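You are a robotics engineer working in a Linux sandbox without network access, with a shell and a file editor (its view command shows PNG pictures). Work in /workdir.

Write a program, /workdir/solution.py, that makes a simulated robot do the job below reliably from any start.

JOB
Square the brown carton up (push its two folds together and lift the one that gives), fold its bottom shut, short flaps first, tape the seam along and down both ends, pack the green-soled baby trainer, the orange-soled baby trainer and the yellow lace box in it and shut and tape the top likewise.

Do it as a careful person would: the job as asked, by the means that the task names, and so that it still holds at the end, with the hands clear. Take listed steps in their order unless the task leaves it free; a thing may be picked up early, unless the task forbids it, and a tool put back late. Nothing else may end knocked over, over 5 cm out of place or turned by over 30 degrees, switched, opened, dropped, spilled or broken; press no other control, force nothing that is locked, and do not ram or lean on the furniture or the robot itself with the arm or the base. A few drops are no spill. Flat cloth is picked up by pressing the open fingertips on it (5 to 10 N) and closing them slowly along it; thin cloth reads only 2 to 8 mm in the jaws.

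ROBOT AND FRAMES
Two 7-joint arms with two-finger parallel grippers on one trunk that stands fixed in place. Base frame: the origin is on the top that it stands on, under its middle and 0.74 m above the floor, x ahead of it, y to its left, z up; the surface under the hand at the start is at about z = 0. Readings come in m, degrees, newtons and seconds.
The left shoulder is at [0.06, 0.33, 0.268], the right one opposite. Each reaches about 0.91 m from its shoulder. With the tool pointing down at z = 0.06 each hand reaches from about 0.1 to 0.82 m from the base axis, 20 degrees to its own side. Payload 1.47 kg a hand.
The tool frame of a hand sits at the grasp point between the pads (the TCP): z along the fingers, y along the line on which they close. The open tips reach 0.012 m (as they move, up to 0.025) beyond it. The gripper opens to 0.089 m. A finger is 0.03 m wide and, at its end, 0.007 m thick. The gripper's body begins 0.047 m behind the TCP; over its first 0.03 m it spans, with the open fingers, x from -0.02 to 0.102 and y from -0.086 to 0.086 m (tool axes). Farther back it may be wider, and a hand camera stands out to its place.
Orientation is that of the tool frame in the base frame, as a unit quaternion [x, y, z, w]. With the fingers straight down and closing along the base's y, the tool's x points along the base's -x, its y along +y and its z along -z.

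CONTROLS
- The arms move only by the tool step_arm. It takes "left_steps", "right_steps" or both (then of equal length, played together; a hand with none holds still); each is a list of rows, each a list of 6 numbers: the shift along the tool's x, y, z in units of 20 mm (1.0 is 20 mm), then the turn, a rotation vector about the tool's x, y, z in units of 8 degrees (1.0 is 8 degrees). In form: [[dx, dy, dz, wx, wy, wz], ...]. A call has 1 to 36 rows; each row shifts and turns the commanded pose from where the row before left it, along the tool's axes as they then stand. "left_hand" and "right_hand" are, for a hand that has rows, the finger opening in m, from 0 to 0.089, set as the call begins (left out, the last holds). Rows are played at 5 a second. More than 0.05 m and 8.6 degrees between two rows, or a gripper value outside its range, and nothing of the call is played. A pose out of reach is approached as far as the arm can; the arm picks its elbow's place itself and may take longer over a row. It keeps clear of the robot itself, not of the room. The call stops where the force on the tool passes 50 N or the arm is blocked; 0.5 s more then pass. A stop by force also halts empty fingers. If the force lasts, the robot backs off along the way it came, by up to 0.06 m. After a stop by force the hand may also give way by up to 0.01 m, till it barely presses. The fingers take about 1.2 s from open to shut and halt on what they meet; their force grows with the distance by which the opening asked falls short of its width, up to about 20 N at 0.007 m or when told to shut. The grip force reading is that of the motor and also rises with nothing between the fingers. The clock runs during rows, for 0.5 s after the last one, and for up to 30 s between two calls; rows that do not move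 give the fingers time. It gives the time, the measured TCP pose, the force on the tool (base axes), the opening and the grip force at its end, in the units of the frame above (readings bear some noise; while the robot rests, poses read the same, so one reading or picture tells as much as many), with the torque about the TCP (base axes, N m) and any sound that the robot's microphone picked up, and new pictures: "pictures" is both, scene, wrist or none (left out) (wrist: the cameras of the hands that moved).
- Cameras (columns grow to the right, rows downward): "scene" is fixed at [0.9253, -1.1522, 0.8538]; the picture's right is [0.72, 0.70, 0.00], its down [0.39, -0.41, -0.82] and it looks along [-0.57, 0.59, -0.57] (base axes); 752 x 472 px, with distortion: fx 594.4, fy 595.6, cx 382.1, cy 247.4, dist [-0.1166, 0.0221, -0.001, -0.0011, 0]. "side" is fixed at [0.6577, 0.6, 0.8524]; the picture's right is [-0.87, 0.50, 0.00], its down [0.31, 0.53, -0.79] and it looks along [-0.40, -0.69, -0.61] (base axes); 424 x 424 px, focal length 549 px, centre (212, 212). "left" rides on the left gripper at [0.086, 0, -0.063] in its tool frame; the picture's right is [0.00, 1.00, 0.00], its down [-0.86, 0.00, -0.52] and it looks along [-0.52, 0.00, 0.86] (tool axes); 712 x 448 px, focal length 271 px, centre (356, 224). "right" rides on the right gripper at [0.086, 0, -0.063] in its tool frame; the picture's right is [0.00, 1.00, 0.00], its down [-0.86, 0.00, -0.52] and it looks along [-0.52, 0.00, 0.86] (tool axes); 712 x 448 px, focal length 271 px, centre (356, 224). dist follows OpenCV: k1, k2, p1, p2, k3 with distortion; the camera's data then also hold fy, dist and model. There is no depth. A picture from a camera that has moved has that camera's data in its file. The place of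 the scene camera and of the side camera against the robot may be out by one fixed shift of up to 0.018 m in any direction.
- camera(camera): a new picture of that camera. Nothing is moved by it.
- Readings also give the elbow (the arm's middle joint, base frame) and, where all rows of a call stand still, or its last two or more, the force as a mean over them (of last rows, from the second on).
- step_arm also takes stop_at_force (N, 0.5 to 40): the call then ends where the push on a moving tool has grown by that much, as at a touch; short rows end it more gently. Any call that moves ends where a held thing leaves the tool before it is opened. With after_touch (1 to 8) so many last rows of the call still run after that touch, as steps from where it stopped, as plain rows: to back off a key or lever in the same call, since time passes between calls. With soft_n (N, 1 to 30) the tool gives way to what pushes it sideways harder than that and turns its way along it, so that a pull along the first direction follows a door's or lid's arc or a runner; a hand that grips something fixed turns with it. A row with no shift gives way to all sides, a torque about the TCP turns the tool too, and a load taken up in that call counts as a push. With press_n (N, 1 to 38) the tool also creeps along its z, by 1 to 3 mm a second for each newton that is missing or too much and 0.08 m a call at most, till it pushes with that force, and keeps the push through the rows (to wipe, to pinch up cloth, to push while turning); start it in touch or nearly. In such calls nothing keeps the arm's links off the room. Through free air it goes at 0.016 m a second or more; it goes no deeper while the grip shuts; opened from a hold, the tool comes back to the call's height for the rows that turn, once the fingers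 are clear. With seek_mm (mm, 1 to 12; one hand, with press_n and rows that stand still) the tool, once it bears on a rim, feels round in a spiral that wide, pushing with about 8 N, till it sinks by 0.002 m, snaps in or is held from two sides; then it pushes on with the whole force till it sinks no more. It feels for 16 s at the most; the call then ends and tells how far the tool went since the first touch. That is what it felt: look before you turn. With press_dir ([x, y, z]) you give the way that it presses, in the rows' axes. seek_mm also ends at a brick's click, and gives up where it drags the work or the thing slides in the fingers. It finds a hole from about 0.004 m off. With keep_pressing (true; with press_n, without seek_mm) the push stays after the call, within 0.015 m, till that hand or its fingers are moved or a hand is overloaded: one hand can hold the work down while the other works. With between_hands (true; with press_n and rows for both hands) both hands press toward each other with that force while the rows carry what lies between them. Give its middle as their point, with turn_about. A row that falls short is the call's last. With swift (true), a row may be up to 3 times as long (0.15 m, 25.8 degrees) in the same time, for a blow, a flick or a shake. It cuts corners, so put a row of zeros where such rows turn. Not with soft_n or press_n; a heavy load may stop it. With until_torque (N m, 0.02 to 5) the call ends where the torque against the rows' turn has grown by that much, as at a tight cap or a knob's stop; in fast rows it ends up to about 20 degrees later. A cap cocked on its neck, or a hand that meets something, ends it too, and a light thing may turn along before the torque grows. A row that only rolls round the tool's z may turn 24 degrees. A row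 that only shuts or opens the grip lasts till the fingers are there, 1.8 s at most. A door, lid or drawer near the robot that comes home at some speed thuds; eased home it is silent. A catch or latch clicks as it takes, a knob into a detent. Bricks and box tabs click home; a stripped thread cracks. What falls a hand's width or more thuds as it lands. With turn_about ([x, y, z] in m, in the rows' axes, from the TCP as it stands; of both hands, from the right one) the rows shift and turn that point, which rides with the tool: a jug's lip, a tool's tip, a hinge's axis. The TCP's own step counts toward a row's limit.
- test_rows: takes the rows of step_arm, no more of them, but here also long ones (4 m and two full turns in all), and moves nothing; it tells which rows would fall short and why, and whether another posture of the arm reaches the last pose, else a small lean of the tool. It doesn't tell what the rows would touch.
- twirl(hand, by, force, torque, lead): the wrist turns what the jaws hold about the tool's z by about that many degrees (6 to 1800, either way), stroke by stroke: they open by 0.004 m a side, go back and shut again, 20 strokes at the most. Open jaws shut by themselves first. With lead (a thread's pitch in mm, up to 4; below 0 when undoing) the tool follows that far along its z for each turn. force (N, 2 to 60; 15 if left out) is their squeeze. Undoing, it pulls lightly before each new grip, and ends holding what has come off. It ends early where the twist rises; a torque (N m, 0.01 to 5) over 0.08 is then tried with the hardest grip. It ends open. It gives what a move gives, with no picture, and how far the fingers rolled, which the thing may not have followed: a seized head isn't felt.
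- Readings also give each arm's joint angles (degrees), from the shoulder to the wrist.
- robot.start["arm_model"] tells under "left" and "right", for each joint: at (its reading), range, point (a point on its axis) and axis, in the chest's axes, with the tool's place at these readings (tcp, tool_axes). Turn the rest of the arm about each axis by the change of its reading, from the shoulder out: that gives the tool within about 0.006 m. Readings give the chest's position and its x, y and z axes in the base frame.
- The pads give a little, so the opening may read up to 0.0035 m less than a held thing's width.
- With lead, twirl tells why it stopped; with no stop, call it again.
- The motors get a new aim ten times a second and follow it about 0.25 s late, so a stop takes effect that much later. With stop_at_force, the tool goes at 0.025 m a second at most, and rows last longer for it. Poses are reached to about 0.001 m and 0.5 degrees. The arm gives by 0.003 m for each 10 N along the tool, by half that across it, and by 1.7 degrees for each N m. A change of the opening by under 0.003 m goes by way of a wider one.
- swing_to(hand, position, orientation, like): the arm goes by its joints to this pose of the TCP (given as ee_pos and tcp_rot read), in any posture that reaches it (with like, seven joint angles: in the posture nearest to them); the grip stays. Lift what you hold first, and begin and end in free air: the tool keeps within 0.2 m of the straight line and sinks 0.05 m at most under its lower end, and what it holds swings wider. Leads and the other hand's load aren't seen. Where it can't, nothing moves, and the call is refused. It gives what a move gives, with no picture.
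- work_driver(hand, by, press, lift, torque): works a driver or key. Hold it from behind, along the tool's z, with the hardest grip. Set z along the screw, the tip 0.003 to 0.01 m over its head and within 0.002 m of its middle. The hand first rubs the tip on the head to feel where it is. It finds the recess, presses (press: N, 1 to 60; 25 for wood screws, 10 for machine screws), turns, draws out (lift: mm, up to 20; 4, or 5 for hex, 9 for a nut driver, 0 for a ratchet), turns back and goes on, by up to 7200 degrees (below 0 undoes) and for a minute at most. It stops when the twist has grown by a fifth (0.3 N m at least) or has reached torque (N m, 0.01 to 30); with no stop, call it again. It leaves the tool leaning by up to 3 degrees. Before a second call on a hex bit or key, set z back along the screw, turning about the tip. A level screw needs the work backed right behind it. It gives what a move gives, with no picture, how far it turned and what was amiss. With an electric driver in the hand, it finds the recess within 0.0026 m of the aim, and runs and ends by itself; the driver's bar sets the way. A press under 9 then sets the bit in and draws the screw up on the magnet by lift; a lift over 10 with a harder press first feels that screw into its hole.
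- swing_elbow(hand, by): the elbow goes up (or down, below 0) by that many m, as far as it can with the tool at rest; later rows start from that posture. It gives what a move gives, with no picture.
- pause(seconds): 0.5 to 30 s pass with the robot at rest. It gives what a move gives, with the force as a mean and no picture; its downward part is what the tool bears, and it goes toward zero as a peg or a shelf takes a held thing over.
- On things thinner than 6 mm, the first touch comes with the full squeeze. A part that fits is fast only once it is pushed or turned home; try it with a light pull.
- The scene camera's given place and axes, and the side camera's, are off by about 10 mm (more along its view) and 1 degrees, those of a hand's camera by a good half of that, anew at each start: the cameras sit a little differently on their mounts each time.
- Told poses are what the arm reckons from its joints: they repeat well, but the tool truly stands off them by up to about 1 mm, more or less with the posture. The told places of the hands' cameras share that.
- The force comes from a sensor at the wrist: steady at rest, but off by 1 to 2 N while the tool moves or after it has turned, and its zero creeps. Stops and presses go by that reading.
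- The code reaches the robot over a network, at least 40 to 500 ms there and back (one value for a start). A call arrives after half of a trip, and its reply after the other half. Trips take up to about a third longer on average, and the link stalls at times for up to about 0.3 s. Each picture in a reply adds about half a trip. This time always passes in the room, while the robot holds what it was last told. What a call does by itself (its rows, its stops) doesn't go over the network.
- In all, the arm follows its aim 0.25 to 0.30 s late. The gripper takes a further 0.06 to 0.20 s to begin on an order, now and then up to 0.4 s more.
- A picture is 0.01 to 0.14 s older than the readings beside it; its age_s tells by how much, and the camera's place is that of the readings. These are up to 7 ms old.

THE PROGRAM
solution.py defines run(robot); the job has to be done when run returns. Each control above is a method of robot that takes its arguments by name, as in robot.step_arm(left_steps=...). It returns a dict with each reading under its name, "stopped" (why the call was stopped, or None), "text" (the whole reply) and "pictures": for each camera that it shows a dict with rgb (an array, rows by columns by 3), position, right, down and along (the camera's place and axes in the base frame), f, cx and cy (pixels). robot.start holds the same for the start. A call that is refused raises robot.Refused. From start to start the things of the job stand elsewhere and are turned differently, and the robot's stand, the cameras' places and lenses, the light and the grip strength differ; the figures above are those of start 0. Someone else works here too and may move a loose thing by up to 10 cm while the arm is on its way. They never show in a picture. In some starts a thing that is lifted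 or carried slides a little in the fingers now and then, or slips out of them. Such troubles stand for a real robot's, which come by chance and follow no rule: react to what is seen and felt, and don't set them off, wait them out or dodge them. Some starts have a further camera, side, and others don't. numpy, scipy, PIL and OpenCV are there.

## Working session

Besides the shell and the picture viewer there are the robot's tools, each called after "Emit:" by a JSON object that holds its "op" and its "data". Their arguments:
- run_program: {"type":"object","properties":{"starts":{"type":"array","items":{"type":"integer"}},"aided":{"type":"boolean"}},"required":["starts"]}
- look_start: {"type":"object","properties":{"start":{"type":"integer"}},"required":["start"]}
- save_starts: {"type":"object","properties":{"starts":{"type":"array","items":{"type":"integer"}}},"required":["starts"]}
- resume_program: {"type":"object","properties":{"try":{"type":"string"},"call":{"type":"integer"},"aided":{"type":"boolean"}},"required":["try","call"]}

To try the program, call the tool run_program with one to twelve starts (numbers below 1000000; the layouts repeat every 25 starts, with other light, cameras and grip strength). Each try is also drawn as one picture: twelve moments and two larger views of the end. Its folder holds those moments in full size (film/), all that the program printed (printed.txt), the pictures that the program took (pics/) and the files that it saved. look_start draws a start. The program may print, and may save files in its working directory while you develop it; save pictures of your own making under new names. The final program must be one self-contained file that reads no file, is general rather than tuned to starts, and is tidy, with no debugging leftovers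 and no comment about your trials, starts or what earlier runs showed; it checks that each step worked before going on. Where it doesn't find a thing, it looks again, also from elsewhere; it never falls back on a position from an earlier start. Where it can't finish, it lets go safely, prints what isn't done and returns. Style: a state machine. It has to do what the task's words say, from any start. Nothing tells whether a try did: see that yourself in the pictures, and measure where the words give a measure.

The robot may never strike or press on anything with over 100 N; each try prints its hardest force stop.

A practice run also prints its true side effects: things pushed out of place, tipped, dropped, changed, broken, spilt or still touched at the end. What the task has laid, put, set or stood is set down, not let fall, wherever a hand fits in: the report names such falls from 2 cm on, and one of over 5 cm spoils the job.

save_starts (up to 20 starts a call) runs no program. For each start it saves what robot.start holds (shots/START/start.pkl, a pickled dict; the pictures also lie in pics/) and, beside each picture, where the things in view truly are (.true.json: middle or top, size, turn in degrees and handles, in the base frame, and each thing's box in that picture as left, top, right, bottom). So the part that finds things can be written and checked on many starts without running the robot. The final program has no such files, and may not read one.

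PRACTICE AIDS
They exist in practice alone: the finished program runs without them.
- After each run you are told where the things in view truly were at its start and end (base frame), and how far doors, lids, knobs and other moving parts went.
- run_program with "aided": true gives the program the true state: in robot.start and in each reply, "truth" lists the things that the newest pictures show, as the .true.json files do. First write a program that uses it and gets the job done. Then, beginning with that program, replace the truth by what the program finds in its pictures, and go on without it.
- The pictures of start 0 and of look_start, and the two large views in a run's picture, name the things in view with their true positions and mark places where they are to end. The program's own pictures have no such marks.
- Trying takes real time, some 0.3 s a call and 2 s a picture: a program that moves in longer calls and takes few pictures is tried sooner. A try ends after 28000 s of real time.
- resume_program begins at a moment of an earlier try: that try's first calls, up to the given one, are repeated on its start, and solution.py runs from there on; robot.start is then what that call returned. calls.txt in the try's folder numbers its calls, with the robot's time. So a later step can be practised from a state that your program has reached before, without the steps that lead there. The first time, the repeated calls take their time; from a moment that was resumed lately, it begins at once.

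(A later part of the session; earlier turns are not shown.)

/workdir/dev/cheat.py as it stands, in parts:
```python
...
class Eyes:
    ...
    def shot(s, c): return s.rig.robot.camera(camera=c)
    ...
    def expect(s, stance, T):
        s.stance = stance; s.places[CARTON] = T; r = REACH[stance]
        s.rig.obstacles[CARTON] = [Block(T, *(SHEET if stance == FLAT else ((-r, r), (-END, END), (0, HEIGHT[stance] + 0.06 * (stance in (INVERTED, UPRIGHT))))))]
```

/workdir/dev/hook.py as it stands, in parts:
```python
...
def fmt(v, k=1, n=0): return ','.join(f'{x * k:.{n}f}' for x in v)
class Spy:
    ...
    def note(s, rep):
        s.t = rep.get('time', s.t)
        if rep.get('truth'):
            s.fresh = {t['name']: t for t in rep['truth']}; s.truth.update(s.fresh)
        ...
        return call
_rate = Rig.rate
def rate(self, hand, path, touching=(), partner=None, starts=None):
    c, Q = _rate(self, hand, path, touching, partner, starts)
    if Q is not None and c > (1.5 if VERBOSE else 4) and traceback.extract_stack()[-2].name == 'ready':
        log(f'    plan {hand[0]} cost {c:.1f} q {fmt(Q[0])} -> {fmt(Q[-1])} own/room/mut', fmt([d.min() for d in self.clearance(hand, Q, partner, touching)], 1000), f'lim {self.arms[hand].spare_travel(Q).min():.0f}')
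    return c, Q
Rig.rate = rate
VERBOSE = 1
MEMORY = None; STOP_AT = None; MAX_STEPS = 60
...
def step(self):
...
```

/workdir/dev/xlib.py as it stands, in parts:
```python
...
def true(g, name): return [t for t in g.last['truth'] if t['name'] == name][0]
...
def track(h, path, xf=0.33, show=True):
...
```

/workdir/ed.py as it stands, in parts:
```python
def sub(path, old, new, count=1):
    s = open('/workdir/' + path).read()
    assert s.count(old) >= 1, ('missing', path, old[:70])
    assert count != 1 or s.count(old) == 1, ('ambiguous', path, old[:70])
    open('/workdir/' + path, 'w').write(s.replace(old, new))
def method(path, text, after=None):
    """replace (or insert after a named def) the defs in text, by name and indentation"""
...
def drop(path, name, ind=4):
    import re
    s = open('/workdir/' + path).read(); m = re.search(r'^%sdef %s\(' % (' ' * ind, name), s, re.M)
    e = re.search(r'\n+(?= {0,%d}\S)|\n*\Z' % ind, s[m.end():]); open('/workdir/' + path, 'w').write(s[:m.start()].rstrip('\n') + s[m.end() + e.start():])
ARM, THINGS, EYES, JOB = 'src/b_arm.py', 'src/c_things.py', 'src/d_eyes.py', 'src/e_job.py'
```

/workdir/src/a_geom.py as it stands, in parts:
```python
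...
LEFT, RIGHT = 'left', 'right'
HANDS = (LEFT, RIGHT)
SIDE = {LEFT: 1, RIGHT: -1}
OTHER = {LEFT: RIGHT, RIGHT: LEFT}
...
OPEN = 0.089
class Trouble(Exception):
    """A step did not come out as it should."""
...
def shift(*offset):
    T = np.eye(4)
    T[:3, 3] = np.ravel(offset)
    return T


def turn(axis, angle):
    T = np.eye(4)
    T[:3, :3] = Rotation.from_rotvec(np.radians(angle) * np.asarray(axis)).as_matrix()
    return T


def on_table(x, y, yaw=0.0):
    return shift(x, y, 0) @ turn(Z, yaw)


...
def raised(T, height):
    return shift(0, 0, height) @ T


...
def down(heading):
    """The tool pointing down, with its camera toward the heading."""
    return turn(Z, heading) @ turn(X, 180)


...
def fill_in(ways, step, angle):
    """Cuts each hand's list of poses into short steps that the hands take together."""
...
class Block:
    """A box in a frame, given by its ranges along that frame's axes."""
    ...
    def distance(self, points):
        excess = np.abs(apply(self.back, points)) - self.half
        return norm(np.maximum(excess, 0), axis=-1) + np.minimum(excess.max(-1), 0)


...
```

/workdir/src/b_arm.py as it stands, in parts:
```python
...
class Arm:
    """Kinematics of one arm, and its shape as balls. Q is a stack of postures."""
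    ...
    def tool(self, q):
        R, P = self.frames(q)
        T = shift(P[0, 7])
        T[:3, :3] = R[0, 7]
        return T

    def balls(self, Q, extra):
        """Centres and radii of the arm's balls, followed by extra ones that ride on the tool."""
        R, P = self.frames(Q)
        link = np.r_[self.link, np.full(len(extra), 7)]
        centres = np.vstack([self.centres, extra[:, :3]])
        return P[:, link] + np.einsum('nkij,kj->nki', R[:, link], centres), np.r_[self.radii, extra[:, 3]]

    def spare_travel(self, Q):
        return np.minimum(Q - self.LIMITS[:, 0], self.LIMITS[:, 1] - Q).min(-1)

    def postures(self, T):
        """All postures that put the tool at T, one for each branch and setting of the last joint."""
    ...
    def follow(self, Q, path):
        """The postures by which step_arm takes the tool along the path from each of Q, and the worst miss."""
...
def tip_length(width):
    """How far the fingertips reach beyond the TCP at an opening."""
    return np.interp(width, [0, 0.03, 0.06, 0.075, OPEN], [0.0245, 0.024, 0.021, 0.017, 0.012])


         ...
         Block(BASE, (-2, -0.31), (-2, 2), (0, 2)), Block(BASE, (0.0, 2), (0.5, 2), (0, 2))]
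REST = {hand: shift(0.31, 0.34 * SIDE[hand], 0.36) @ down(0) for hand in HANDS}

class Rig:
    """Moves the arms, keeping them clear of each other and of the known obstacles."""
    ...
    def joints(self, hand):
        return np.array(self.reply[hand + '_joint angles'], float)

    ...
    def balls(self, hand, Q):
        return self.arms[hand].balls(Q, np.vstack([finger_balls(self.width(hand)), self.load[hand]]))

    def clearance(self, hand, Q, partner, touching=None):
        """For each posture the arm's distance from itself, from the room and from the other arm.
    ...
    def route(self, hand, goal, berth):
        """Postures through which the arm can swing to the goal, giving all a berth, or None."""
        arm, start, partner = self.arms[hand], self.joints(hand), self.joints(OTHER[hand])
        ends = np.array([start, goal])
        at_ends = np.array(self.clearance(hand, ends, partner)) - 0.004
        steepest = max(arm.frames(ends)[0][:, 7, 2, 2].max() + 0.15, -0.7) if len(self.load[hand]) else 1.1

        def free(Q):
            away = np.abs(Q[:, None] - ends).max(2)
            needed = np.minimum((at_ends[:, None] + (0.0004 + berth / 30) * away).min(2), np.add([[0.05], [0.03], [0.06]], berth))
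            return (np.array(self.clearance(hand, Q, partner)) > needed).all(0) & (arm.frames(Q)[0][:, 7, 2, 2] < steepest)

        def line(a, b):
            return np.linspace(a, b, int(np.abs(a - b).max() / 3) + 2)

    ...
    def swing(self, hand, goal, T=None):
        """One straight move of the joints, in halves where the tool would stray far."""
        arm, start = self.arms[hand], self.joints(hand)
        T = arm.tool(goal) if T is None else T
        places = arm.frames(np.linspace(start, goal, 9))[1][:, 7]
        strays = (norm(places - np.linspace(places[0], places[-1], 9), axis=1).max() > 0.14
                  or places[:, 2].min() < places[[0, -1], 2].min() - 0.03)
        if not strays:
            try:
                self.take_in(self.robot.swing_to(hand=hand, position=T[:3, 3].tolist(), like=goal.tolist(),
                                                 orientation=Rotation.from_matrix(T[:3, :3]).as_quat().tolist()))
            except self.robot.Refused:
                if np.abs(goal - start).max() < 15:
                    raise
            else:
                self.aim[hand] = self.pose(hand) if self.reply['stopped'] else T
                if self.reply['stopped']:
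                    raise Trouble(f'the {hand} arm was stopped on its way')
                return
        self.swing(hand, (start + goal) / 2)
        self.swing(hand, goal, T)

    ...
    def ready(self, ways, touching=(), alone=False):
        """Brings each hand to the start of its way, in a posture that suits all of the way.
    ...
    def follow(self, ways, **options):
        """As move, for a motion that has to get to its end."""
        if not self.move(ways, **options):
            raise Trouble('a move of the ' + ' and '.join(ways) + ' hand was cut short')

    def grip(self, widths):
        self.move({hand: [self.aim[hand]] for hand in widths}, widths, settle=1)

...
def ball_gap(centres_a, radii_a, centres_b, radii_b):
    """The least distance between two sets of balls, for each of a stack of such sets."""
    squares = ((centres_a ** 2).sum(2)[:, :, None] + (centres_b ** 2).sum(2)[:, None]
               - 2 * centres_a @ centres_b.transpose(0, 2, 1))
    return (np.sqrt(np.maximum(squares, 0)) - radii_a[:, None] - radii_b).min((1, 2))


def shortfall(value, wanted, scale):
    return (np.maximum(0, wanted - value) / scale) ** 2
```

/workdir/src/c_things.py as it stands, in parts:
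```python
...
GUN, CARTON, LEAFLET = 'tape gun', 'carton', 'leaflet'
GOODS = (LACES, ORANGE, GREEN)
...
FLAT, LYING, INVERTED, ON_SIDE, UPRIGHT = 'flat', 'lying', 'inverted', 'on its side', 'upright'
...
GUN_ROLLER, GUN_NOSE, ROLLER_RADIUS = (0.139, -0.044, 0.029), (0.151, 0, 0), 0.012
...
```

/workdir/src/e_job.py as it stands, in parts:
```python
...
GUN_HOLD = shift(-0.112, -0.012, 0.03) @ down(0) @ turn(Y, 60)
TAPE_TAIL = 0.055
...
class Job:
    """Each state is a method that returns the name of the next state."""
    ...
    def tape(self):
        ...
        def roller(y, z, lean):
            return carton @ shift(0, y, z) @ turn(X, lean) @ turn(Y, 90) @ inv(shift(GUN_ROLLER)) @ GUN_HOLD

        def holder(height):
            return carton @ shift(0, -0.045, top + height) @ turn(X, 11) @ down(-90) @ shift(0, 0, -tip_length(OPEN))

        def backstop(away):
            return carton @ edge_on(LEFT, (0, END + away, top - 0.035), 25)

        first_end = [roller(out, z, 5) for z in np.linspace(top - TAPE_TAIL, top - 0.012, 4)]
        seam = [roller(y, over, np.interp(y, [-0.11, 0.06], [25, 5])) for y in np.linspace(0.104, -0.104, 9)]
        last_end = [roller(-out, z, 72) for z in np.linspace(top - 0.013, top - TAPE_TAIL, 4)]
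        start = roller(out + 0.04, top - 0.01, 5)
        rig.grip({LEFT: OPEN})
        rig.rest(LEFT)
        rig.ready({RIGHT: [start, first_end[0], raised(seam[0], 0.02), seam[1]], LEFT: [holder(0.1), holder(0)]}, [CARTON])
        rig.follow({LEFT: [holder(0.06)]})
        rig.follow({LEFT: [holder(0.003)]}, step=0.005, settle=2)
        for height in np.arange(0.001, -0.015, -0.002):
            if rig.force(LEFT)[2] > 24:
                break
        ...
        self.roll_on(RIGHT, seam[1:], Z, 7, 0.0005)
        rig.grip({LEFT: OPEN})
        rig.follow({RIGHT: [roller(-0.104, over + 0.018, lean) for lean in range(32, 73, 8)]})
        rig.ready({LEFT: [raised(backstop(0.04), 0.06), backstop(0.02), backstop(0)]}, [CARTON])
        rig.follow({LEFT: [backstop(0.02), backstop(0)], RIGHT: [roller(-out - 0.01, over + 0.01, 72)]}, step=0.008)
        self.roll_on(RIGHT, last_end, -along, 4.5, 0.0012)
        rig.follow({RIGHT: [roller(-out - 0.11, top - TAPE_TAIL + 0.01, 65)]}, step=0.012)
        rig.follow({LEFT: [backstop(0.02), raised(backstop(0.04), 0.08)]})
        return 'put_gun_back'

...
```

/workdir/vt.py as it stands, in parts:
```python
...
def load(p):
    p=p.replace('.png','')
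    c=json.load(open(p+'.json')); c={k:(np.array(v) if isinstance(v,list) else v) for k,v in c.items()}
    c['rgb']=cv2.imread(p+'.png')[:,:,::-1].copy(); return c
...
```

```bash
cd /workdir && N=120 ./lg
```

```text
# runs/041_start9
== take_gun t=285 call 132
    carton inverted 216,-32 4.1 bbf=45 fbf=46 lbf=88 lw=88 rbf=88 C 139,-35,122 y-86 t90
  140 st r 255,-168,320 F -1,0,-1 w55 | 
    spot tape gun [0.241, -0.545, 0.029] 13.0 0
    plan r cost 1.9 q -30,-92,-95,153,-37,72,-80 -> 25,10,-47,90,-11,108,-37 own/room/mut 90,21,335 lim 20
  144 sw r 242,-654,332 F -2,1,-0 w55 |  off 22
  147 st r 134,-582,30 F -2,1,-1 w55 | 
  148 st r 134,-582,30 F -2,0,-1 w22 | 
  149 st r 420,-516,345 F -1,-0,-5 w22 | 
== tape t=320 call 149
  150 st l 255,108,320 F 0,-2,-0 w88 | 
    plan l cost 6.4 q -29,-13,93,105,9,85,-25 -> -39,-19,103,116,15,70,-29 own/room/mut 151,25,12 lim 65
EXC Trouble('the right arm has no free way') [('tape', 'rig.ready({RIGHT: [start, first_end[0], raised(seam[0], 0.02'), ('ready', 'self.travel(hand, tracks[hand][0], ways[hand][0])'), ('travel', "rais
```

```bash
cd /workdir && cat > fake.py <<'EOF'
# offline kinematic run: from fake import *; job = recall('041','tape') or fresh(start)
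import glob, json, pickle, sys, time, os
for f in sorted(glob.glob('/workdir/src/*.py')) + ['/workdir/dev/hook.py', '/workdir/dev/cheat.py']: exec(compile(open(f).read(), f, 'exec'))
print = builtins.print
def log(*a):
    if LOUD or str(a[0]).startswith(('    plan', 'EXC')): print(*a)
LOUD = False; VERBOSE = 0; Job.step = _step
def truths(s):
    o = {}
    for f in glob.glob(f'/workdir/shots/{s}/pics/*.true.json'):
        for t in json.load(open(f))['things']: o[t['name']] = t
    return o
class Fake:
    class Refused(Exception): pass
    def __init__(s, reply):
        s.start = dict(reply); s.rep = dict(reply); s.arms = {h: Arm(SIDE[h]) for h in HANDS}; s.cmd = {h: s.arms[h].tool(reply[h + '_joint angles']) for h in HANDS}; s.rep.pop('truth', None); s.swings = 0
    def set(s, h, q):
        T = s.arms[h].tool(q); s.rep.update({h + '_joint angles': q, h + '_ee_pos': T[:3, 3], h + '_tcp_rot': Rotation.from_matrix(T[:3, :3]).as_quat(), 'stopped': None, 'text': ''})
    def camera(s, **a): return dict(s.rep)
    def swing_to(s, hand, like, **a): s.set(hand, np.array(like)); s.cmd[hand] = s.arms[hand].tool(like); s.swings += 1; return dict(s.rep)
    def step_arm(s, **a):
        Qs = {}
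        for h in HANDS:
            if h + '_steps' not in a: continue
            path = []
            for r in a[h + '_steps']: s.cmd[h] = s.cmd[h] @ shift(np.array(r[:3]) * .02) @ turn(r[3:], 8); path.append(s.cmd[h])
            Q, miss = s.arms[h].follow(np.array(s.rep[h + '_joint angles'], float), path); Qs[h] = Q[0]; s.set(h, Q[0, -1])
            if h + '_hand' in a:
                names = [f.name for f in traceback.extract_stack()]
                s.rep[h + '_width'] = a[h + '_hand'] or (0.022 if 'take_gun' in names else 0.042 if 'pick' in names else 0)
        for h, Q in Qs.items():
            o, r, m = (d.min() for d in JOB.rig.clearance(h, Q, Qs.get(OTHER[h], np.array(s.rep[OTHER[h] + '_joint angles'])), [CARTON, GUN, *GOODS])); lim = s.arms[h].spare_travel(Q).min()
            if o < .045 or r < .006 or m < .03 or lim < 8:
                f = [f for f in traceback.extract_stack() if 'e_job' in f.filename or 'cheat' in f.filename][-1]; print(f'   !! {f.name}:{f.lineno} {h[0]} own {o*1e3:.0f} room {r*1e3:.0f} mut {m*1e3:.0f} lim {lim:.0f} q {fmt(Q[-1])}')
        if 'stop_at_force' in a: s.rep['stopped'] = 'as was asked'
        return dict(s.rep)
def force(self, hand):
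    f = traceback.extract_stack()[-2]
    return np.zeros(3) if f.line.startswith(('slack =', 'unloaded')) else np.array([0, (35 if f.name == 'square_up' else 9) * SIDE[hand], 30])
Rig.force = force
def roll_on(self, hand, way, normal, *a): self.rig.follow({hand: [shift(normal * .012) @ way[0], *way, shift(normal * .012) @ way[-1]]})
Job.roll_on = roll_on
def recall(run, state, k=0):
    global JOB
    m = pickle.load(open(sorted(glob.glob(f'/workdir/runs/{run}*/mem_*_{state}.pkl'))[k], 'rb')); fake = Fake(m['reply'])
    JOB = job = Job(Spy(fake)); vars(job).update(m['job']); vars(job.eyes).update(m['eyes']); vars(job.rig).update(m['rig']); SPY.truth = m['truth']; fake.cmd = dict(job.rig.aim)
    job.rig.obstacles.update({n: [Block(f, *np.c_[-h, h]) for f, h in g] for n, g in m['obstacles'].items()})
    return job
_true_place = true_place
def true_place(name, shape=FLAT): return JOB.eyes.places[name] if name in JOB.eyes.places else _true_place(name, shape)
def go(job, until='done'):
    while job.state not in (until, 'done'):
        t = time.time(); n = SPY.r.swings; st = job.state
        try: job.state = job.step()
        except Trouble as e: print('EXC', st, e, [(f.name, f.lineno) for f in traceback.extract_tb(e.__traceback__)[2:]]); return False
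        if LOUD or time.time() - t > 15: print('==', st, f'{time.time() - t:.1f}s', SPY.r.swings - n, 'swings')
    return True
def show(rig, ways, touching=(CARTON,), tag=''):
    paths, tr = fill_in(ways, 0.025, 6), {}
    for h, p in paths.items():
        c, Q = rig.rate(h, p, touching, tr.get(OTHER[h]))
        if Q is None: print(tag, h, 'none'); continue
        print(tag, h[0], f'{c:.1f}', fmt(Q[0]), '->', fmt(Q[-1]), 'o/r/m', fmt([d.min() for d in rig.clearance(h, Q, tr.get(OTHER[h]), touching)], 1000), f'lim {rig.arms[h].spare_travel(Q).min():.0f}'); tr[h] = Q
    return tr
EOF
python3 - <<'EOF'
from fake import *
job=recall('041','tape'); rig=job.rig
tr=Rig.travel
def travel(self,hand,goal,T):
    Q=np.linspace(self.joints(hand),goal,9); print(hand,fmt(Q[0]),fmt(goal),*[fmt(c,1000) for c in self.clearance(hand,Q,self.joints(OTHER[hand]))]); tr(self,hand,goal,T)
Rig.travel=travel
go(job)
EOF
```

```text
left -16,-20,43,115,-157,-76,-69 -7,-44,3,132,2,92,-5 81,117,146,152,150,147,145,142,140 79,101,115,85,50,47,85,50,73 332,281,306,340,414,414,415,416,417
    plan l cost 6.4 q -29,-13,93,105,9,85,-25 -> -39,-19,103,116,15,70,-29 own/room/mut 151,25,12 lim 65
left -7,-44,3,132,2,92,-5 -29,-13,93,105,9,85,-25 140,144,147,148,149,149,150,150,151 73,118,126,115,77,52,38,33,38 417,414,412,372,318,269,224,182,127
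right 19,9,-40,90,-12,108,-37 52,15,9,71,26,106,60 119,122,121,120,121,124,122,120,119 33,-6,-54,-54,-53,-42,13,-7,39 127,122,108,94,73,49,32,23,12
EXC tape the right arm has no free way [('tape', 374), ('ready', 319), ('travel', 5), ('travel', 305)]
```

```bash
cd /workdir && python3 - <<'EOF'
from ed import *
s=open(JOB).read(); a=s.index("        start = roller(out + 0.04"); b=s.index("        return 'put_gun_back'")
open(JOB,'w').write(s[:a]+'''        coming = [shift(x, 0, 0) @ roller(*k) for x, *k in ((0.15, -0.25, 0.23, 30), (0.15, -0.2, 0.23, 30), (0.15, 0.05, 0.22, 30),
                                                           (0.1, out + 0.035, 0.19, 20), (0, out + 0.035, top - 0.03, 5))]
        leaving = [holder(0.05), shift(-0.1, 0.04, 0) @ holder(0.06), shift(-0.1, 0.15, 0) @ holder(0.08)]
        cut = roller(-out - 0.11, top - TAPE_TAIL + 0.01, 65)
        rig.grip({LEFT: OPEN})
        rig.ready({RIGHT: [*coming, first_end[0], raised(seam[0], 0.02), *[seam[1]] * 4, seam[-1], last_end[0], cut],
                   LEFT: [holder(0.08), *[holder(0)] * 7, *leaving]}, [CARTON])
        rig.follow({LEFT: [holder(0.003)]}, step=0.005, settle=2)
        for height in np.arange(0.001, -0.015, -0.002):
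            if rig.force(LEFT)[2] > 24:
                break
            rig.follow({LEFT: [holder(height)]}, settle=2)
        rig.follow({RIGHT: coming})
        self.roll_on(RIGHT, first_end, along, 4.0, 0.0025)
        rig.follow({RIGHT: [roller(out + 0.006, over + 0.01, 5)]}, step=0.008)
        self.roll_on(RIGHT, seam[:2], Z, 7, 0.0005)
        self.eyes.shot('scene')
        rig.follow({LEFT: leaving[:1]})
        rig.grip({LEFT: 0})
        rig.follow({LEFT: leaving[1:]})
        self.eyes.shot('scene')
        self.roll_on(RIGHT, seam[1:], Z, 7, 0.0005)
        rig.follow({RIGHT: [roller(-0.104, over + 0.018, lean) for lean in range(32, 73, 8)]})
        rig.ready({LEFT: [raised(backstop(0.04), 0.06), backstop(0.02), backstop(0)]}, [CARTON])
        rig.follow({LEFT: [backstop(0.02), backstop(0)], RIGHT: [roller(-out - 0.01, over + 0.01, 72)]}, widths={LEFT: OPEN}, step=0.008)
        self.roll_on(RIGHT, last_end, -along, 4.5, 0.0012)
        rig.follow({RIGHT: [cut]}, step=0.012)
        rig.follow({LEFT: [backstop(0.02), raised(backstop(0.04), 0.08)]})
'''+s[b:])
EOF
python3 - <<'EOF'
from fake import *
for st in (INVERTED,UPRIGHT):
  for c in ((.215,-.03,0),(.225,-.02,4),(.205,-.04,-4)):
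    print(st,c); job=recall('041','tape'); job.eyes.expect(st,on_table(*c)); job.eyes.note(LEAFLET,on_table(.35,-.15)); go(job,'lay_on_side')
EOF
```

```text
inverted (0.215, -0.03, 0)
    plan l cost 21.7 q -38,-3,107,109,-1,81,-20 -> -49,45,141,138,-23,92,16 own/room/mut 126,6,-21 lim 34
   !! tape:388 l own 153 room 46 mut 19 lim 66 q -38,-5,107,113,1,76,-22
   !! tape:389 l own 153 room 50 mut 19 lim 68 q -38,-5,107,113,1,76,-22
   !! tape:390 l own 127 room 6 mut 12 lim 34 q -49,45,141,138,-23,92,16
   !! tape:392 r own 88 room 105 mut 10 lim 52 q -1,-33,2,116,28,126,5
inverted (0.225, -0.02, 4)
    plan l cost 31.0 q -19,8,91,109,-11,82,-10 -> -52,47,142,139,-24,92,18 own/room/mut 125,-2,-34 lim 33
EXC tape the left arm cannot reach its work [('tape', 376), ('ready', 317)]
inverted (0.205, -0.04, -4)
    plan l cost 23.7 q -32,-7,102,108,2,81,-25 -> -43,45,139,137,-24,92,16 own/room/mut 127,-7,-13 lim 36
   !! tape:390 l own 127 room -7 mut 16 lim 36 q -43,45,139,137,-24,92,16
   !! tape:392 r own 101 room 115 mut 20 lim 58 q 24,-41,-14,121,24,120,21
upright (0.215, -0.03, 0)
    plan l cost 23.1 q -43,-10,111,117,5,70,-25 -> -50,43,136,148,-27,79,16 own/room/mut 96,2,-21 lim 33
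   !! tape:390 l own 96 room 2 mut 12 lim 33 q -50,43,137,148,-27,79,16
   !! tape:392 r own 105 room 105 mut 10 lim 50 q 0,-36,3,129,26,117,1
upright (0.225, -0.02, 4)
    plan l cost 25.8 q -38,-12,103,118,8,70,-25 -> -52,46,135,149,-29,81,19 own/room/mut 93,2,-28 lim 32
EXC tape the left arm cannot reach its work [('tape', 376), ('ready', 317)]
upright (0.205, -0.04, -4)
    plan l cost 25.6 q -38,-14,106,116,9,70,-30 -> -44,43,134,147,-28,80,16 own/room/mut 97,-10,-13 lim 34
EXC tape the left arm cannot reach its work [('tape', 376), ('ready', 317)]
```

```bash
cd /workdir && python3 - <<'EOF'
from fake import *
job=recall('041','tape'); rig=job.rig; job.eyes.note(LEAFLET,on_table(.35,-.15)); rig.reply['left_width']=0.03
for top in (.171,.1):
  for pitch,hy,ex,hd in ((11,-.06,-.07,0),(25,-.06,-.07,0),(25,-.06,-.05,0),(35,-.05,-.06,0),(25,-.06,-.06,20)):
    carton=on_table(.215,-.03); out,over=.126,top+.012
    roller=lambda y,z,lean,x=0,side=0: carton @ shift(x, y, z) @ turn(Y,side) @ turn(X, lean) @ turn(Y, 90) @ inv(shift(GUN_ROLLER)) @ GUN_HOLD
    holder=lambda h,x=0,y=hy,p=pitch: carton @ shift(x, y, top + h) @ turn(Z,-hd) @ turn(X, p) @ down(-90) @ shift(0, 0, -tip_length(OPEN))
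    coming=[roller(-.2,.23,30,.15),roller(.05,.22,30,.15),roller(.16,.19,20,.1),roller(.16,top-.03,5)]
    aside=roller(.085,over+.015,5,.03,15)
    show(rig,{RIGHT:[*coming,roller(out,top-.055,5),roller(.104,over+.02,5),roller(.078,over,5),aside,aside,aside,aside,roller(.078,over,5),roller(-.104,over,25),roller(-.104,over+.018,72),roller(-out,top-.055,72),roller(-.236,top-.045,65)],
      LEFT:[holder(.08),*[holder(0)]*7,holder(.06),holder(.07,ex),holder(.09,ex,.17,pitch)]},tag=f'{top} {pitch} {hy} {ex} {hd}')
EOF
```

```text
0.171 11 -0.06 -0.07 0 r 1.8 58,2,-76,81,24,136,-15 -> 59,-95,-75,116,-14,130,15 o/r/m 70,66,1000 lim 14
0.171 11 -0.06 -0.07 0 l 33.0 6,66,110,100,-57,113,25 -> -24,82,138,139,-38,121,41 o/r/m 84,39,-51 lim 36
0.171 25 -0.06 -0.07 0 r 1.8 58,2,-76,81,24,136,-15 -> 59,-95,-75,116,-14,130,15 o/r/m 70,66,1000 lim 14
0.171 25 -0.06 -0.07 0 l 43.8 18,49,88,86,-43,116,15 -> -28,62,130,133,-30,117,31 o/r/m 100,35,-70 lim 45
0.171 25 -0.06 -0.05 0 r 1.8 58,2,-76,81,24,136,-15 -> 59,-95,-75,116,-14,130,15 o/r/m 70,66,1000 lim 14
0.171 25 -0.06 -0.05 0 l 42.4 18,49,88,86,-43,116,15 -> -30,62,129,132,-32,118,28 o/r/m 105,30,-68 lim 46
0.171 35 -0.05 -0.06 0 r 1.8 58,2,-76,81,24,136,-15 -> 59,-95,-75,116,-14,130,15 o/r/m 70,66,1000 lim 14
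0.171 35 -0.05 -0.06 0 l 41.0 31,76,110,73,-64,146,30 -> -1,87,125,124,-32,140,62 o/r/m 56,59,-63 lim 31
0.171 25 -0.06 -0.06 20 r 1.8 58,2,-76,81,24,136,-15 -> 59,-95,-75,116,-14,130,15 o/r/m 70,66,1000 lim 14
0.171 25 -0.06 -0.06 20 l 38.6 17,51,94,90,-51,118,0 -> -23,65,132,135,-36,122,17 o/r/m 90,44,-62 lim 43
0.1 11 -0.06 -0.07 0 r 0.8 58,2,-76,81,24,136,-15 -> 56,-90,-86,119,-22,126,1 o/r/m 71,66,1000 lim 20
0.1 11 -0.06 -0.07 0 l 36.2 82,39,-18,73,-173,-80,155 -> 93,-10,-20,135,-187,-65,168 o/r/m 74,34,-31 lim -12
0.1 25 -0.06 -0.07 0 r 0.8 58,2,-76,81,24,136,-15 -> 56,-90,-86,119,-22,126,1 o/r/m 71,66,1000 lim 20
0.1 25 -0.06 -0.07 0 l 22.0 75,18,-2,98,-6,87,-15 -> 76,-29,-2,147,-7,86,-13 o/r/m 117,4,-21 lim 34
0.1 25 -0.06 -0.05 0 r 0.8 58,2,-76,81,24,136,-15 -> 56,-90,-86,119,-22,126,1 o/r/m 71,66,1000 lim 20
0.1 25 -0.06 -0.05 0 l 23.1 75,18,-2,98,-6,87,-15 -> 74,-28,-4,146,-9,85,-16 o/r/m 119,18,-32 lim 35
0.1 35 -0.05 -0.06 0 r 0.8 58,2,-76,81,24,136,-15 -> 56,-90,-86,119,-22,126,1 o/r/m 71,66,1000 lim 20
0.1 35 -0.05 -0.06 0 l 24.6 78,26,-4,90,-8,99,-15 -> 79,-18,-4,141,-10,92,-12 o/r/m 127,12,-33 lim 40
0.1 25 -0.06 -0.06 20 r 0.8 58,2,-76,81,24,136,-15 -> 56,-90,-86,119,-22,126,1 o/r/m 71,66,1000 lim 20
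0.1 25 -0.06 -0.06 20 l 30.4 83,15,-7,103,-12,83,-30 -> 85,-32,-6,150,-15,85,-25 o/r/m 113,-13,-21 lim 31
```

```bash
cd /workdir && python3 - <<'EOF'
from ed import *
method(ARM,'''
    def tracks(self, hand, path, touching):
        """The joint tracks by which the arm can follow a path, with their costs, the easiest first."""
        arm = self.arms[hand]
        starts = arm.postures(path[0])
        if not len(starts):
            return []
        Q, miss = arm.follow(starts, path)
        jump = np.abs(np.diff(Q, axis=1, prepend=Q[:, :1])).max((1, 2))
        costs = (shortfall(arm.spare_travel(Q).min(1), 22, 6) + (jump / 25) ** 2 + 1000 * (miss > 0.01)
                 + ((Q[:, :, [1, 2, 4]] / [90, 200, 200]) ** 2).sum(2).mean(1)
                 + ((Q[:, 0] - self.joints(hand)) ** 2).sum(1) / 400 ** 2)
        Q = Q[:, np.unique(np.linspace(0, len(path) - 1, 40).round().astype(int))]
        found = []
        for k in np.flatnonzero(costs < TOO_AWKWARD):
            own, room = (d.min() for d in self.clearance(hand, Q[k], touching))
            found.append((costs[k] + shortfall(own, 0.07, 0.012) + shortfall(room, 0.025, 0.007), Q[k]))
        return sorted(found, key=lambda track: track[0])

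    def plan(self, ways, touching=(), partner=None):
        """The cost and the joint tracks of the easiest manner to follow the ways.

        With a way for one hand only, partner is the posture of the other arm.
        """
        options = {hand: self.tracks(hand, path, touching) for hand, path in fill_in(ways, 0.03, 8).items()}
        for hand in set(HANDS) - set(ways):
            options[hand] = [(0, np.array([self.joints(hand) if partner is None else partner]))]
        right = [(cost, Q, self.balls(RIGHT, Q)) for cost, Q in options[RIGHT]]
        best = np.inf, None
        for left_cost, left_track in options[LEFT]:
            left_balls = self.balls(LEFT, left_track) if left_cost < best[0] else None
            for right_cost, right_track, right_balls in right:
                if left_cost + right_cost >= best[0]:
                    break
                cost = left_cost + right_cost + shortfall(ball_gap(*left_balls, *right_balls).min(), 0.06, 0.015)
                if cost < best[0]:
                    best = cost, {LEFT: left_track, RIGHT: right_track}
        return best

    def choose(self, hand, ways, touching=(), good=2.0):
        """The first of the ways that the arm follows with ease while the other rests, or else
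        the least awkward: (index, cost)."""
        costs = []
        for way in ways:
            costs.append(self.plan({hand: way}, touching, REST)[0])
            if costs[-1] < good:
                break
        return int(np.argmin(costs)), min(costs)

    def ready(self, ways, touching=()):
        """Brings each hand to the start of its way, in a posture that suits all of the way."""
        cost, tracks = self.plan(ways, touching)
        if cost > TOO_AWKWARD:
            raise Trouble('the work is out of reach for the ' + ' and '.join(ways) + ' arm')
        order = sorted(ways, key=lambda hand: -self.spacing(hand, tracks[hand][:1])[0])
        if len(ways) > 1 and self.route(order[0], tracks[order[0]][0], 0) is None:
            self.rest(order[1])
        for hand in order:
            self.travel(hand, tracks[hand][0], ways[hand][0])

    def rest(self, hand):
        """Takes the hand up and out of the way, before its own shoulder."""
        if np.abs(self.joints(hand) - REST).max() > 8:
            self.travel(hand, REST, self.arms[hand].tool(REST))
''', after='clearance')
drop(ARM,'rate')
method(ARM,'''
    def clearance(self, hand, Q, touching=None):
        """For each posture the arm's distance from itself and from the room.

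        With touching, the obstacles it names do not count, nor do the fingers and their load.
        """
        arm = self.arms[hand]
        centres, radii = self.balls(hand, Q)
        i, j = arm.pairs
        own = (norm(centres[:, i] - centres[:, j], axis=2) - radii[i] - radii[j]).min(1)
        moving = slice(np.count_nonzero(arm.link == 0), len(radii) if touching is None else len(arm.link))
        blocks = [b for name, group in self.obstacles.items() if name not in (touching or ()) for b in group]
        room = np.min([(b.distance(centres[:, moving]) - radii[moving]).min(1) for b in blocks], axis=0)
        trunk, held = slice(np.count_nonzero(arm.link <= 4)), slice(len(arm.link), None)
        return own, np.minimum(room, ball_gap(centres[:, trunk], radii[trunk], centres[:, held], radii[held]))

    def spacing(self, hand, Q):
        """For each posture the arm's distance from the other arm as it stands."""
        return ball_gap(*self.balls(hand, Q), *self.balls(OTHER[hand], self.joints(OTHER[hand])))
''')
sub(ARM,"REST = {hand: shift(0.31, 0.34 * SIDE[hand], 0.36) @ down(0) for hand in HANDS}","REST = np.array([-5.0, -44, 0, 132, 0, 92, -5])\nTOO_AWKWARD = 25")
sub(ARM,"arm, start, partner = self.arms[hand], self.joints(hand), self.joints(OTHER[hand])","arm, start = self.arms[hand], self.joints(hand)")
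sub(ARM,"np.array(self.clearance(hand, ends, partner))","np.array([*self.clearance(hand, ends), self.spacing(hand, ends)])")
sub(ARM,"            return (np.array(self.clearance(hand, Q, partner)) > needed).all(0) &","            distances = np.array([*self.clearance(hand, Q), self.spacing(hand, Q)])\n            return (distances > needed).all(0) &")
s=open('dev/hook.py').read(); a=s.index("_rate = Rig.rate"); b=s.index("VERBOSE = 1")
open('dev/hook.py','w').write(s[:a]+'''_plan = Rig.plan
def tell(rig, ways, touching, c, tr, tag=''):
    log(f'    plan {tag} {c:.1f}', *([] if tr is None else [f"mut {ball_gap(*rig.balls(LEFT, tr[LEFT]), *rig.balls(RIGHT, tr[RIGHT])).min() * 1000:.0f}"] + [f"| {h[0]} {fmt(tr[h][0])} o/r {fmt([d.min() for d in rig.clearance(h, tr[h], touching)], 1000)} lim {rig.arms[h].spare_travel(tr[h]).min():.0f}" for h in ways]))
def plan(self, ways, touching=(), partner=None):
    c, tr = _plan(self, ways, touching, partner); st = traceback.extract_stack()
    if c > PLAN_LIMIT * len(ways) and st[-2].name == 'ready': tell(self, ways, touching, c, tr, st[-3].name)
    return c, tr
Rig.plan = plan; PLAN_LIMIT = 3
'''+s[b:])
sub('fake.py',"o, r, m = (d.min() for d in JOB.rig.clearance(h, Q, Qs.get(OTHER[h], np.array(s.rep[OTHER[h] + '_joint angles'])), [CARTON, GUN, *GOODS]));","o, r = (d.min() for d in JOB.rig.clearance(h, Q, [CARTON, GUN, *GOODS])); m = ball_gap(*JOB.rig.balls(h, Q), *JOB.rig.balls(OTHER[h], Qs.get(OTHER[h], np.array(s.rep[OTHER[h] + '_joint angles'])))).min();")
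method('fake.py','''
def show(rig, ways, touching=(CARTON,), tag=''):
    c, tr = _plan(rig, ways, touching); tell(rig, ways, touching, c, tr, tag); return tr
''')
EOF
cat > tmp/a.py <<'EOF'
from fake import *
job=recall('041','tape'); rig=job.rig; job.eyes.note(LEAFLET,on_table(.35,-.15)); rig.reply['left_width']=0.03
for top in (.171,.1):
  for pitch,hy,ex,hd,sd in ((11,-.06,-.09,0,0),(11,-.06,-.07,0,1),(25,-.06,-.07,0,1),(25,-.06,-.05,0,1),(0,-.07,-.07,0,1),(15,-.06,-.07,20,1),(15,-.06,-.07,-20,1)):
    carton=on_table(.215,-.03); out,over=.126,top+.012
    roller=lambda y,z,lean,x=0,side=0: carton @ shift(x, y, z) @ turn(Y,side) @ turn(X, lean) @ turn(Y, 90) @ inv(shift(GUN_ROLLER)) @ GUN_HOLD
    holder=lambda h,x=0,y=hy,p=pitch: carton @ shift(x, y, top + h) @ turn(Z,-hd) @ turn(X, p) @ down(-90) @ shift(0, 0, -tip_length(OPEN))
    coming=[roller(-.2,.23,30,.15),roller(.05,.22,30,.15),roller(.16,.19,20,.1),roller(.16,top-.03,5)]
    aside=roller(.085,over+.015,5,.03*sd,15*sd); t=time.time()
    tr=show(rig,{RIGHT:[*coming,roller(out,top-.055,5),roller(.104,over+.02,5),roller(.078,over,5),aside,aside,aside,aside,roller(.078,over,5),roller(-.104,over,25),roller(-.104,over+.018,72),roller(-out,top-.055,72),roller(-.236,top-.045,65)],
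      LEFT:[holder(.08),*[holder(0)]*7,holder(.06),holder(.07,ex),holder(.09,ex,.17,pitch)]},tag=f'{top} {pitch} {hy} {ex} {hd}')
    print(fmt(ball_gap(*rig.balls(LEFT, tr[LEFT]), *rig.balls(RIGHT, tr[RIGHT]))[5:30],1000),round(time.time()-t,1))
EOF
python3 - < tmp/a.py
```

```text
    plan 0.171 11 -0.06 -0.09 0 57.2 mut -51 | r 58,2,-76,81,24,136,-15 o/r 71,67 lim 19 | l 6,66,110,100,-57,113,25 o/r 81,41 lim 36
20,-2,-18,-40,-50,-28,-51,-38,-40,-35,-6,-27,-32,-40,-37,-42,-39,-47,-12,-1,-4,11,33,36,54 1.1
    plan 0.171 11 -0.06 -0.07 0 57.4 mut -50 | r 58,2,-76,81,24,136,-15 o/r 70,67 lim 14 | l 6,66,110,100,-57,113,25 o/r 84,39 lim 36
4,-8,-32,-50,-39,-31,-38,-40,-35,-6,-27,-22,-41,-46,-35,-32,-4,24,36,38,9,-6,-1,14,25 1.1
    plan 0.171 25 -0.06 -0.07 0 65.8 mut -14 | r -87,40,109,83,2,126,25 o/r 68,7 lim -5 | l 109,21,-43,90,4,98,-25 o/r 127,2 lim 45
75,63,46,38,38,40,36,41,41,41,46,35,27,2,21,12,55,58,38,40,9,-6,-14,15,16 1.1
    plan 0.171 25 -0.06 -0.05 0 63.7 mut -56 | r 58,2,-76,81,24,136,-15 o/r 70,67 lim 14 | l 18,58,96,85,-50,122,20 o/r 96,46 lim 47
-2,-25,-37,-55,-41,-29,-13,-38,-44,-18,-40,-20,-38,-39,-56,-51,-5,10,19,23,-10,-32,-27,1,-2 1.2
    plan 0.171 0 -0.07 -0.07 0 54.3 mut -46 | r 58,2,-76,81,24,136,-15 o/r 70,67 lim 14 | l 5,80,120,108,-70,115,30 o/r 71,51 lim 22
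-14,-39,-42,-45,-13,-6,-12,-42,-8,-16,-33,-40,-46,-43,-42,-33,-4,31,37,41,25,-1,6,19,40 0.6
    plan 0.171 15 -0.06 -0.07 20 57.7 mut -50 | r 58,2,-76,81,24,136,-15 o/r 70,67 lim 14 | l 9,62,107,98,-58,115,5 o/r 79,48 lim 37
19,-10,-26,-46,-49,-31,-36,-50,-42,-14,-29,-31,-46,-42,-36,-35,0,31,46,49,19,3,-9,26,57 0.8
    plan 0.171 15 -0.06 -0.07 -20 56.9 mut -48 | r 58,2,-76,81,24,136,-15 o/r 70,67 lim 14 | l 6,60,103,96,-49,110,40 o/r 94,19 lim 40
8,-7,-41,-48,-40,-35,-34,-35,-48,-21,-39,-18,-42,-39,-46,-45,1,22,33,34,8,-5,-21,-23,-2 0.7
    plan 0.1 11 -0.06 -0.09 0 68.2 mut -45 | r 58,2,-76,81,24,136,-15 o/r 71,66 lim 24 | l 20,104,128,106,-87,140,35 o/r 46,34 lim 2
-25,-42,-45,-32,-16,-39,-19,-4,-2,9,32,22,19,-8,-1,-4,-8,-44,-35,-15,-8,11,27,36,54 0.9
    plan 0.1 11 -0.06 -0.07 0 66.4 mut -48 | r 58,2,-76,81,24,136,-15 o/r 71,66 lim 20 | l 3,67,102,108,-60,104,25 o/r 54,2 lim 31
-23,-43,-44,-41,-15,-21,-48,-28,-44,-36,-46,-32,-41,-45,-26,-28,9,37,42,41,25,-6,-1,14,25 0.9
    plan 0.1 25 -0.06 -0.07 0 33.6 mut -14 | r 58,2,-76,81,24,136,-15 o/r 71,66 lim 20 | l 95,20,-24,99,-0,87,-20 o/r 118,5 lim 34
119,119,113,97,83,64,13,16,35,27,40,92,53,25,7,7,15,47,49,36,26,-6,-14,-2,13 1.0
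    plan 0.1 25 -0.06 -0.05 0 35.8 mut -27 | r 58,2,-76,81,24,136,-15 o/r 71,66 lim 20 | l 75,18,-2,98,-6,87,-15 o/r 119,18 lim 35
119,116,111,82,48,39,22,-5,14,-2,14,60,82,44,13,4,34,45,31,17,6,-24,-27,1,-2 1.1
    plan 0.1 0 -0.07 -0.07 0 64.4 mut -20 | r 58,2,-76,81,24,136,-15 o/r 71,66 lim 20 | l -72,-42,116,87,-141,-75,130 o/r 56,-13 lim 13
34,48,65,96,85,84,53,46,69,54,39,48,65,47,34,12,37,61,37,41,38,12,-20,17,27 0.8
    plan 0.1 15 -0.06 -0.07 20 50.2 mut -27 | r 58,2,-76,81,24,136,-15 o/r 71,66 lim 20 | l 78,40,-5,71,174,-82,145 o/r 71,28 lim 0
101,94,80,71,46,15,-6,-3,-12,-15,-27,33,46,23,6,-7,-13,18,53,45,35,3,-9,2,26 1.1
    plan 0.1 15 -0.06 -0.07 -20 45.0 mut -32 | r 58,2,-76,81,24,136,-15 o/r 71,66 lim 20 | l 38,12,35,108,-6,77,5 o/r 104,8 lim 28
82,80,64,62,27,10,-9,-8,8,-28,-32,25,77,56,40,31,34,67,35,38,21,-5,-21,-23,-16 0.8
```

```bash
cd /workdir && cat > tmp/a.py <<'EOF'
from fake import *
job=recall('041','tape'); rig=job.rig; job.eyes.note(LEAFLET,on_table(.35,-.15)); rig.reply['left_width']=0.03
for top in (.171,.1):
  for X_,Y_,pitch,hy,ex,sd in ((.255,-.03,11,-.06,-.11,0),(.255,-.03,20,-.06,-.11,0),(.255,-.03,11,-.06,-.11,1),(.255,0,11,-.06,-.11,0),(.255,-.06,11,-.06,-.11,0),(.215,-.03,11,-.06,-.09,0)):
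    carton=on_table(X_,Y_); out,over=.126,top+.012
    roller=lambda y,z,lean,x=0,side=0: carton @ shift(x, y, z) @ turn(Y,side) @ turn(X, lean) @ turn(Y, 90) @ inv(shift(GUN_ROLLER)) @ GUN_HOLD
    holder=lambda h,x=0,y=hy,p=pitch: carton @ shift(x, y, top + h) @ turn(X, p) @ down(-90) @ shift(0, 0, -tip_length(OPEN))
    aside=roller(.08,over+.0*sd,5,.03*sd,0); t=time.time()
    R=[roller(.16,top-.03,5),roller(out,top-.055,5),roller(.104,over+.02,5),roller(.078,over,5),aside,aside,aside,aside,roller(.078,over,5),roller(-.104,over,25)]
    tr=show(rig,{RIGHT:R, LEFT:[*[holder(0)]*5,holder(.05),holder(.06,ex,-.03),holder(.07,ex,.15,0)]},tag=f'{top} {X_} {Y_} {pitch} {hy} {ex}')
    print('        ',fmt(ball_gap(*rig.balls(LEFT, tr[LEFT]), *rig.balls(RIGHT, tr[RIGHT]))[::2],1000))
    E=[roller(-.104,over,25),roller(-.104,over+.018,72),roller(-out,top-.055,72),roller(-.236,top-.045,65)]
    Q,_=rig.arms[RIGHT].follow(tr[RIGHT][-1],fill_in({0:E},.03,8)[0]); Q=Q[0]; print('        end',fmt(Q[0]),fmt(Q[-1]),fmt([d.min() for d in rig.clearance(RIGHT,Q,[CARTON])],1000),rig.arms[RIGHT].spare_travel(Q).min().round())
EOF
python3 - < tmp/a.py
```

```text
    plan 0.171 0.255 -0.03 11 -0.06 -0.11 48.0 mut 6 | r 40,18,18,70,23,104,60 o/r 101,149 lim 59 | l 31,12,39,111,-12,70,-15 o/r 106,-16 lim 28
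         26,27,11,12,8,6,54,95,64,26,19,17,30,54,67,97
        end 19,-27,-12,114,24,119,10 5,21,-59,111,15,128,-83 82,77 50.0
    plan 0.171 0.255 -0.03 20 -0.06 -0.11 50.7 mut -44 | r 40,18,18,70,23,104,60 o/r 101,149 lim 59 | l 14,84,110,95,-73,127,25 o/r 73,61 lim 18
         -8,-27,5,18,15,-17,-12,-27,-41,-13,18,17,30,54,67,97
        end 19,-27,-12,114,24,119,10 5,21,-59,111,15,128,-83 82,77 50.0
    plan 0.171 0.255 -0.03 11 -0.06 -0.11 47.2 mut 8 | r 40,18,18,70,23,104,60 o/r 101,149 lim 59 | l 31,12,39,111,-12,70,-15 o/r 106,-16 lim 28
         26,27,11,12,22,35,59,78,103,65,47,46,17,30,54,67,97
        end 19,-27,-12,114,24,119,10 5,21,-59,111,15,128,-83 82,77 50.0
    plan 0.171 0.255 0 11 -0.06 -0.11 43.0 mut 16 | r 54,24,2,61,28,107,60 o/r 104,145 lim 62 | l 38,5,29,118,-7,68,-20 o/r 101,-16 lim 25
         48,45,29,27,23,21,66,96,64,26,19,17,30,54,67,97
        end 37,-29,-21,115,24,113,20 64,-27,-102,118,6,119,-43 102,68 47.0
    plan 0.171 0.255 -0.06 11 -0.06 -0.11 52.0 mut -46 | r 47,12,6,77,26,104,55 o/r 101,149 lim 59 | l 7,70,100,99,-65,106,20 o/r 95,33 lim 33
         -44,-40,-24,-8,-22,-44,-45,-41,-27,22,19,17,30,54,67,97
        end 30,-30,-23,114,19,119,11 74,-32,-114,106,1,124,-45 90,93 53.0
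    plan 0.171 0.215 -0.03 11 -0.06 -0.09 50.9 mut -45 | r 51,12,7,78,27,101,60 o/r 108,149 lim 61 | l 7,82,109,108,-70,115,30 o/r 65,41 lim 23
         -14,-41,-6,6,-7,-41,-41,-45,-37,-2,-1,-3,15,35,50,84
        end 36,-38,-21,120,21,116,21 53,-45,-92,118,-4,123,-31 98,66 45.0
    plan 0.1 0.255 -0.03 11 -0.06 -0.11 51.8 mut -16 | r 38,16,20,85,22,93,55 o/r 118,114 lim 54 | l 30,19,40,116,-18,61,-10 o/r 76,-10 lim 17
         19,24,-3,-11,-15,-3,43,94,64,26,19,17,30,54,67,97
        end 18,-30,-11,127,22,109,5 0,28,-53,115,17,119,-86 98,50 45.0
    plan 0.1 0.255 -0.03 20 -0.06 -0.11 51.0 mut -21 | r 38,16,20,85,22,93,55 o/r 118,114 lim 54 | l 70,56,-2,58,175,-85,160 o/r 55,49 lim -3
         4,-12,-10,-15,-19,-21,4,39,67,28,5,4,24,54,67,97
        end 18,-30,-11,127,22,109,5 0,28,-53,115,17,119,-86 98,50 45.0
    plan 0.1 0.255 -0.03 11 -0.06 -0.11 51.9 mut -16 | r 38,16,20,85,22,93,55 o/r 118,114 lim 54 | l 30,19,40,116,-18,61,-10 o/r 76,-10 lim 17
         19,24,-3,-11,-1,20,48,98,103,65,47,46,17,30,54,67,97
        end 18,-30,-11,127,22,109,5 0,28,-53,115,17,119,-86 98,50 45.0
    plan 0.1 0.255 0 11 -0.06 -0.11 38.0 mut 2 | r 53,21,4,77,26,95,55 o/r 123,127 lim 53 | l 33,12,34,123,-13,58,-15 o/r 70,-6 lim 14
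         22,32,16,6,2,14,59,108,64,26,19,17,30,54,67,97
        end 35,-31,-20,128,22,104,14 94,-19,-137,122,8,110,-58 105,37 38.0
    plan 0.1 0.255 -0.06 11 -0.06 -0.11 54.1 mut -15 | r 49,10,4,91,26,94,50 o/r 118,107 lim 54 | l 40,23,31,109,-17,63,-10 o/r 86,-12 lim 21
         21,25,-5,-11,-15,-7,35,81,64,26,19,17,30,54,67,97
        end 31,-33,-25,127,16,109,8 75,-40,-117,110,-5,116,-43 107,71 47.0
    plan 0.1 0.215 -0.03 11 -0.06 -0.09 64.4 mut -52 | r 52,11,7,91,27,91,55 o/r 123,133 lim 48 | l 4,86,102,113,-76,109,30 o/r 40,28 lim 17
         -23,-33,-24,-9,-22,-52,-45,-47,-40,-1,-1,-3,15,35,50,84
        end 35,-41,-22,133,18,107,17 61,-41,-105,122,-8,113,-40 111,66 37.0
```

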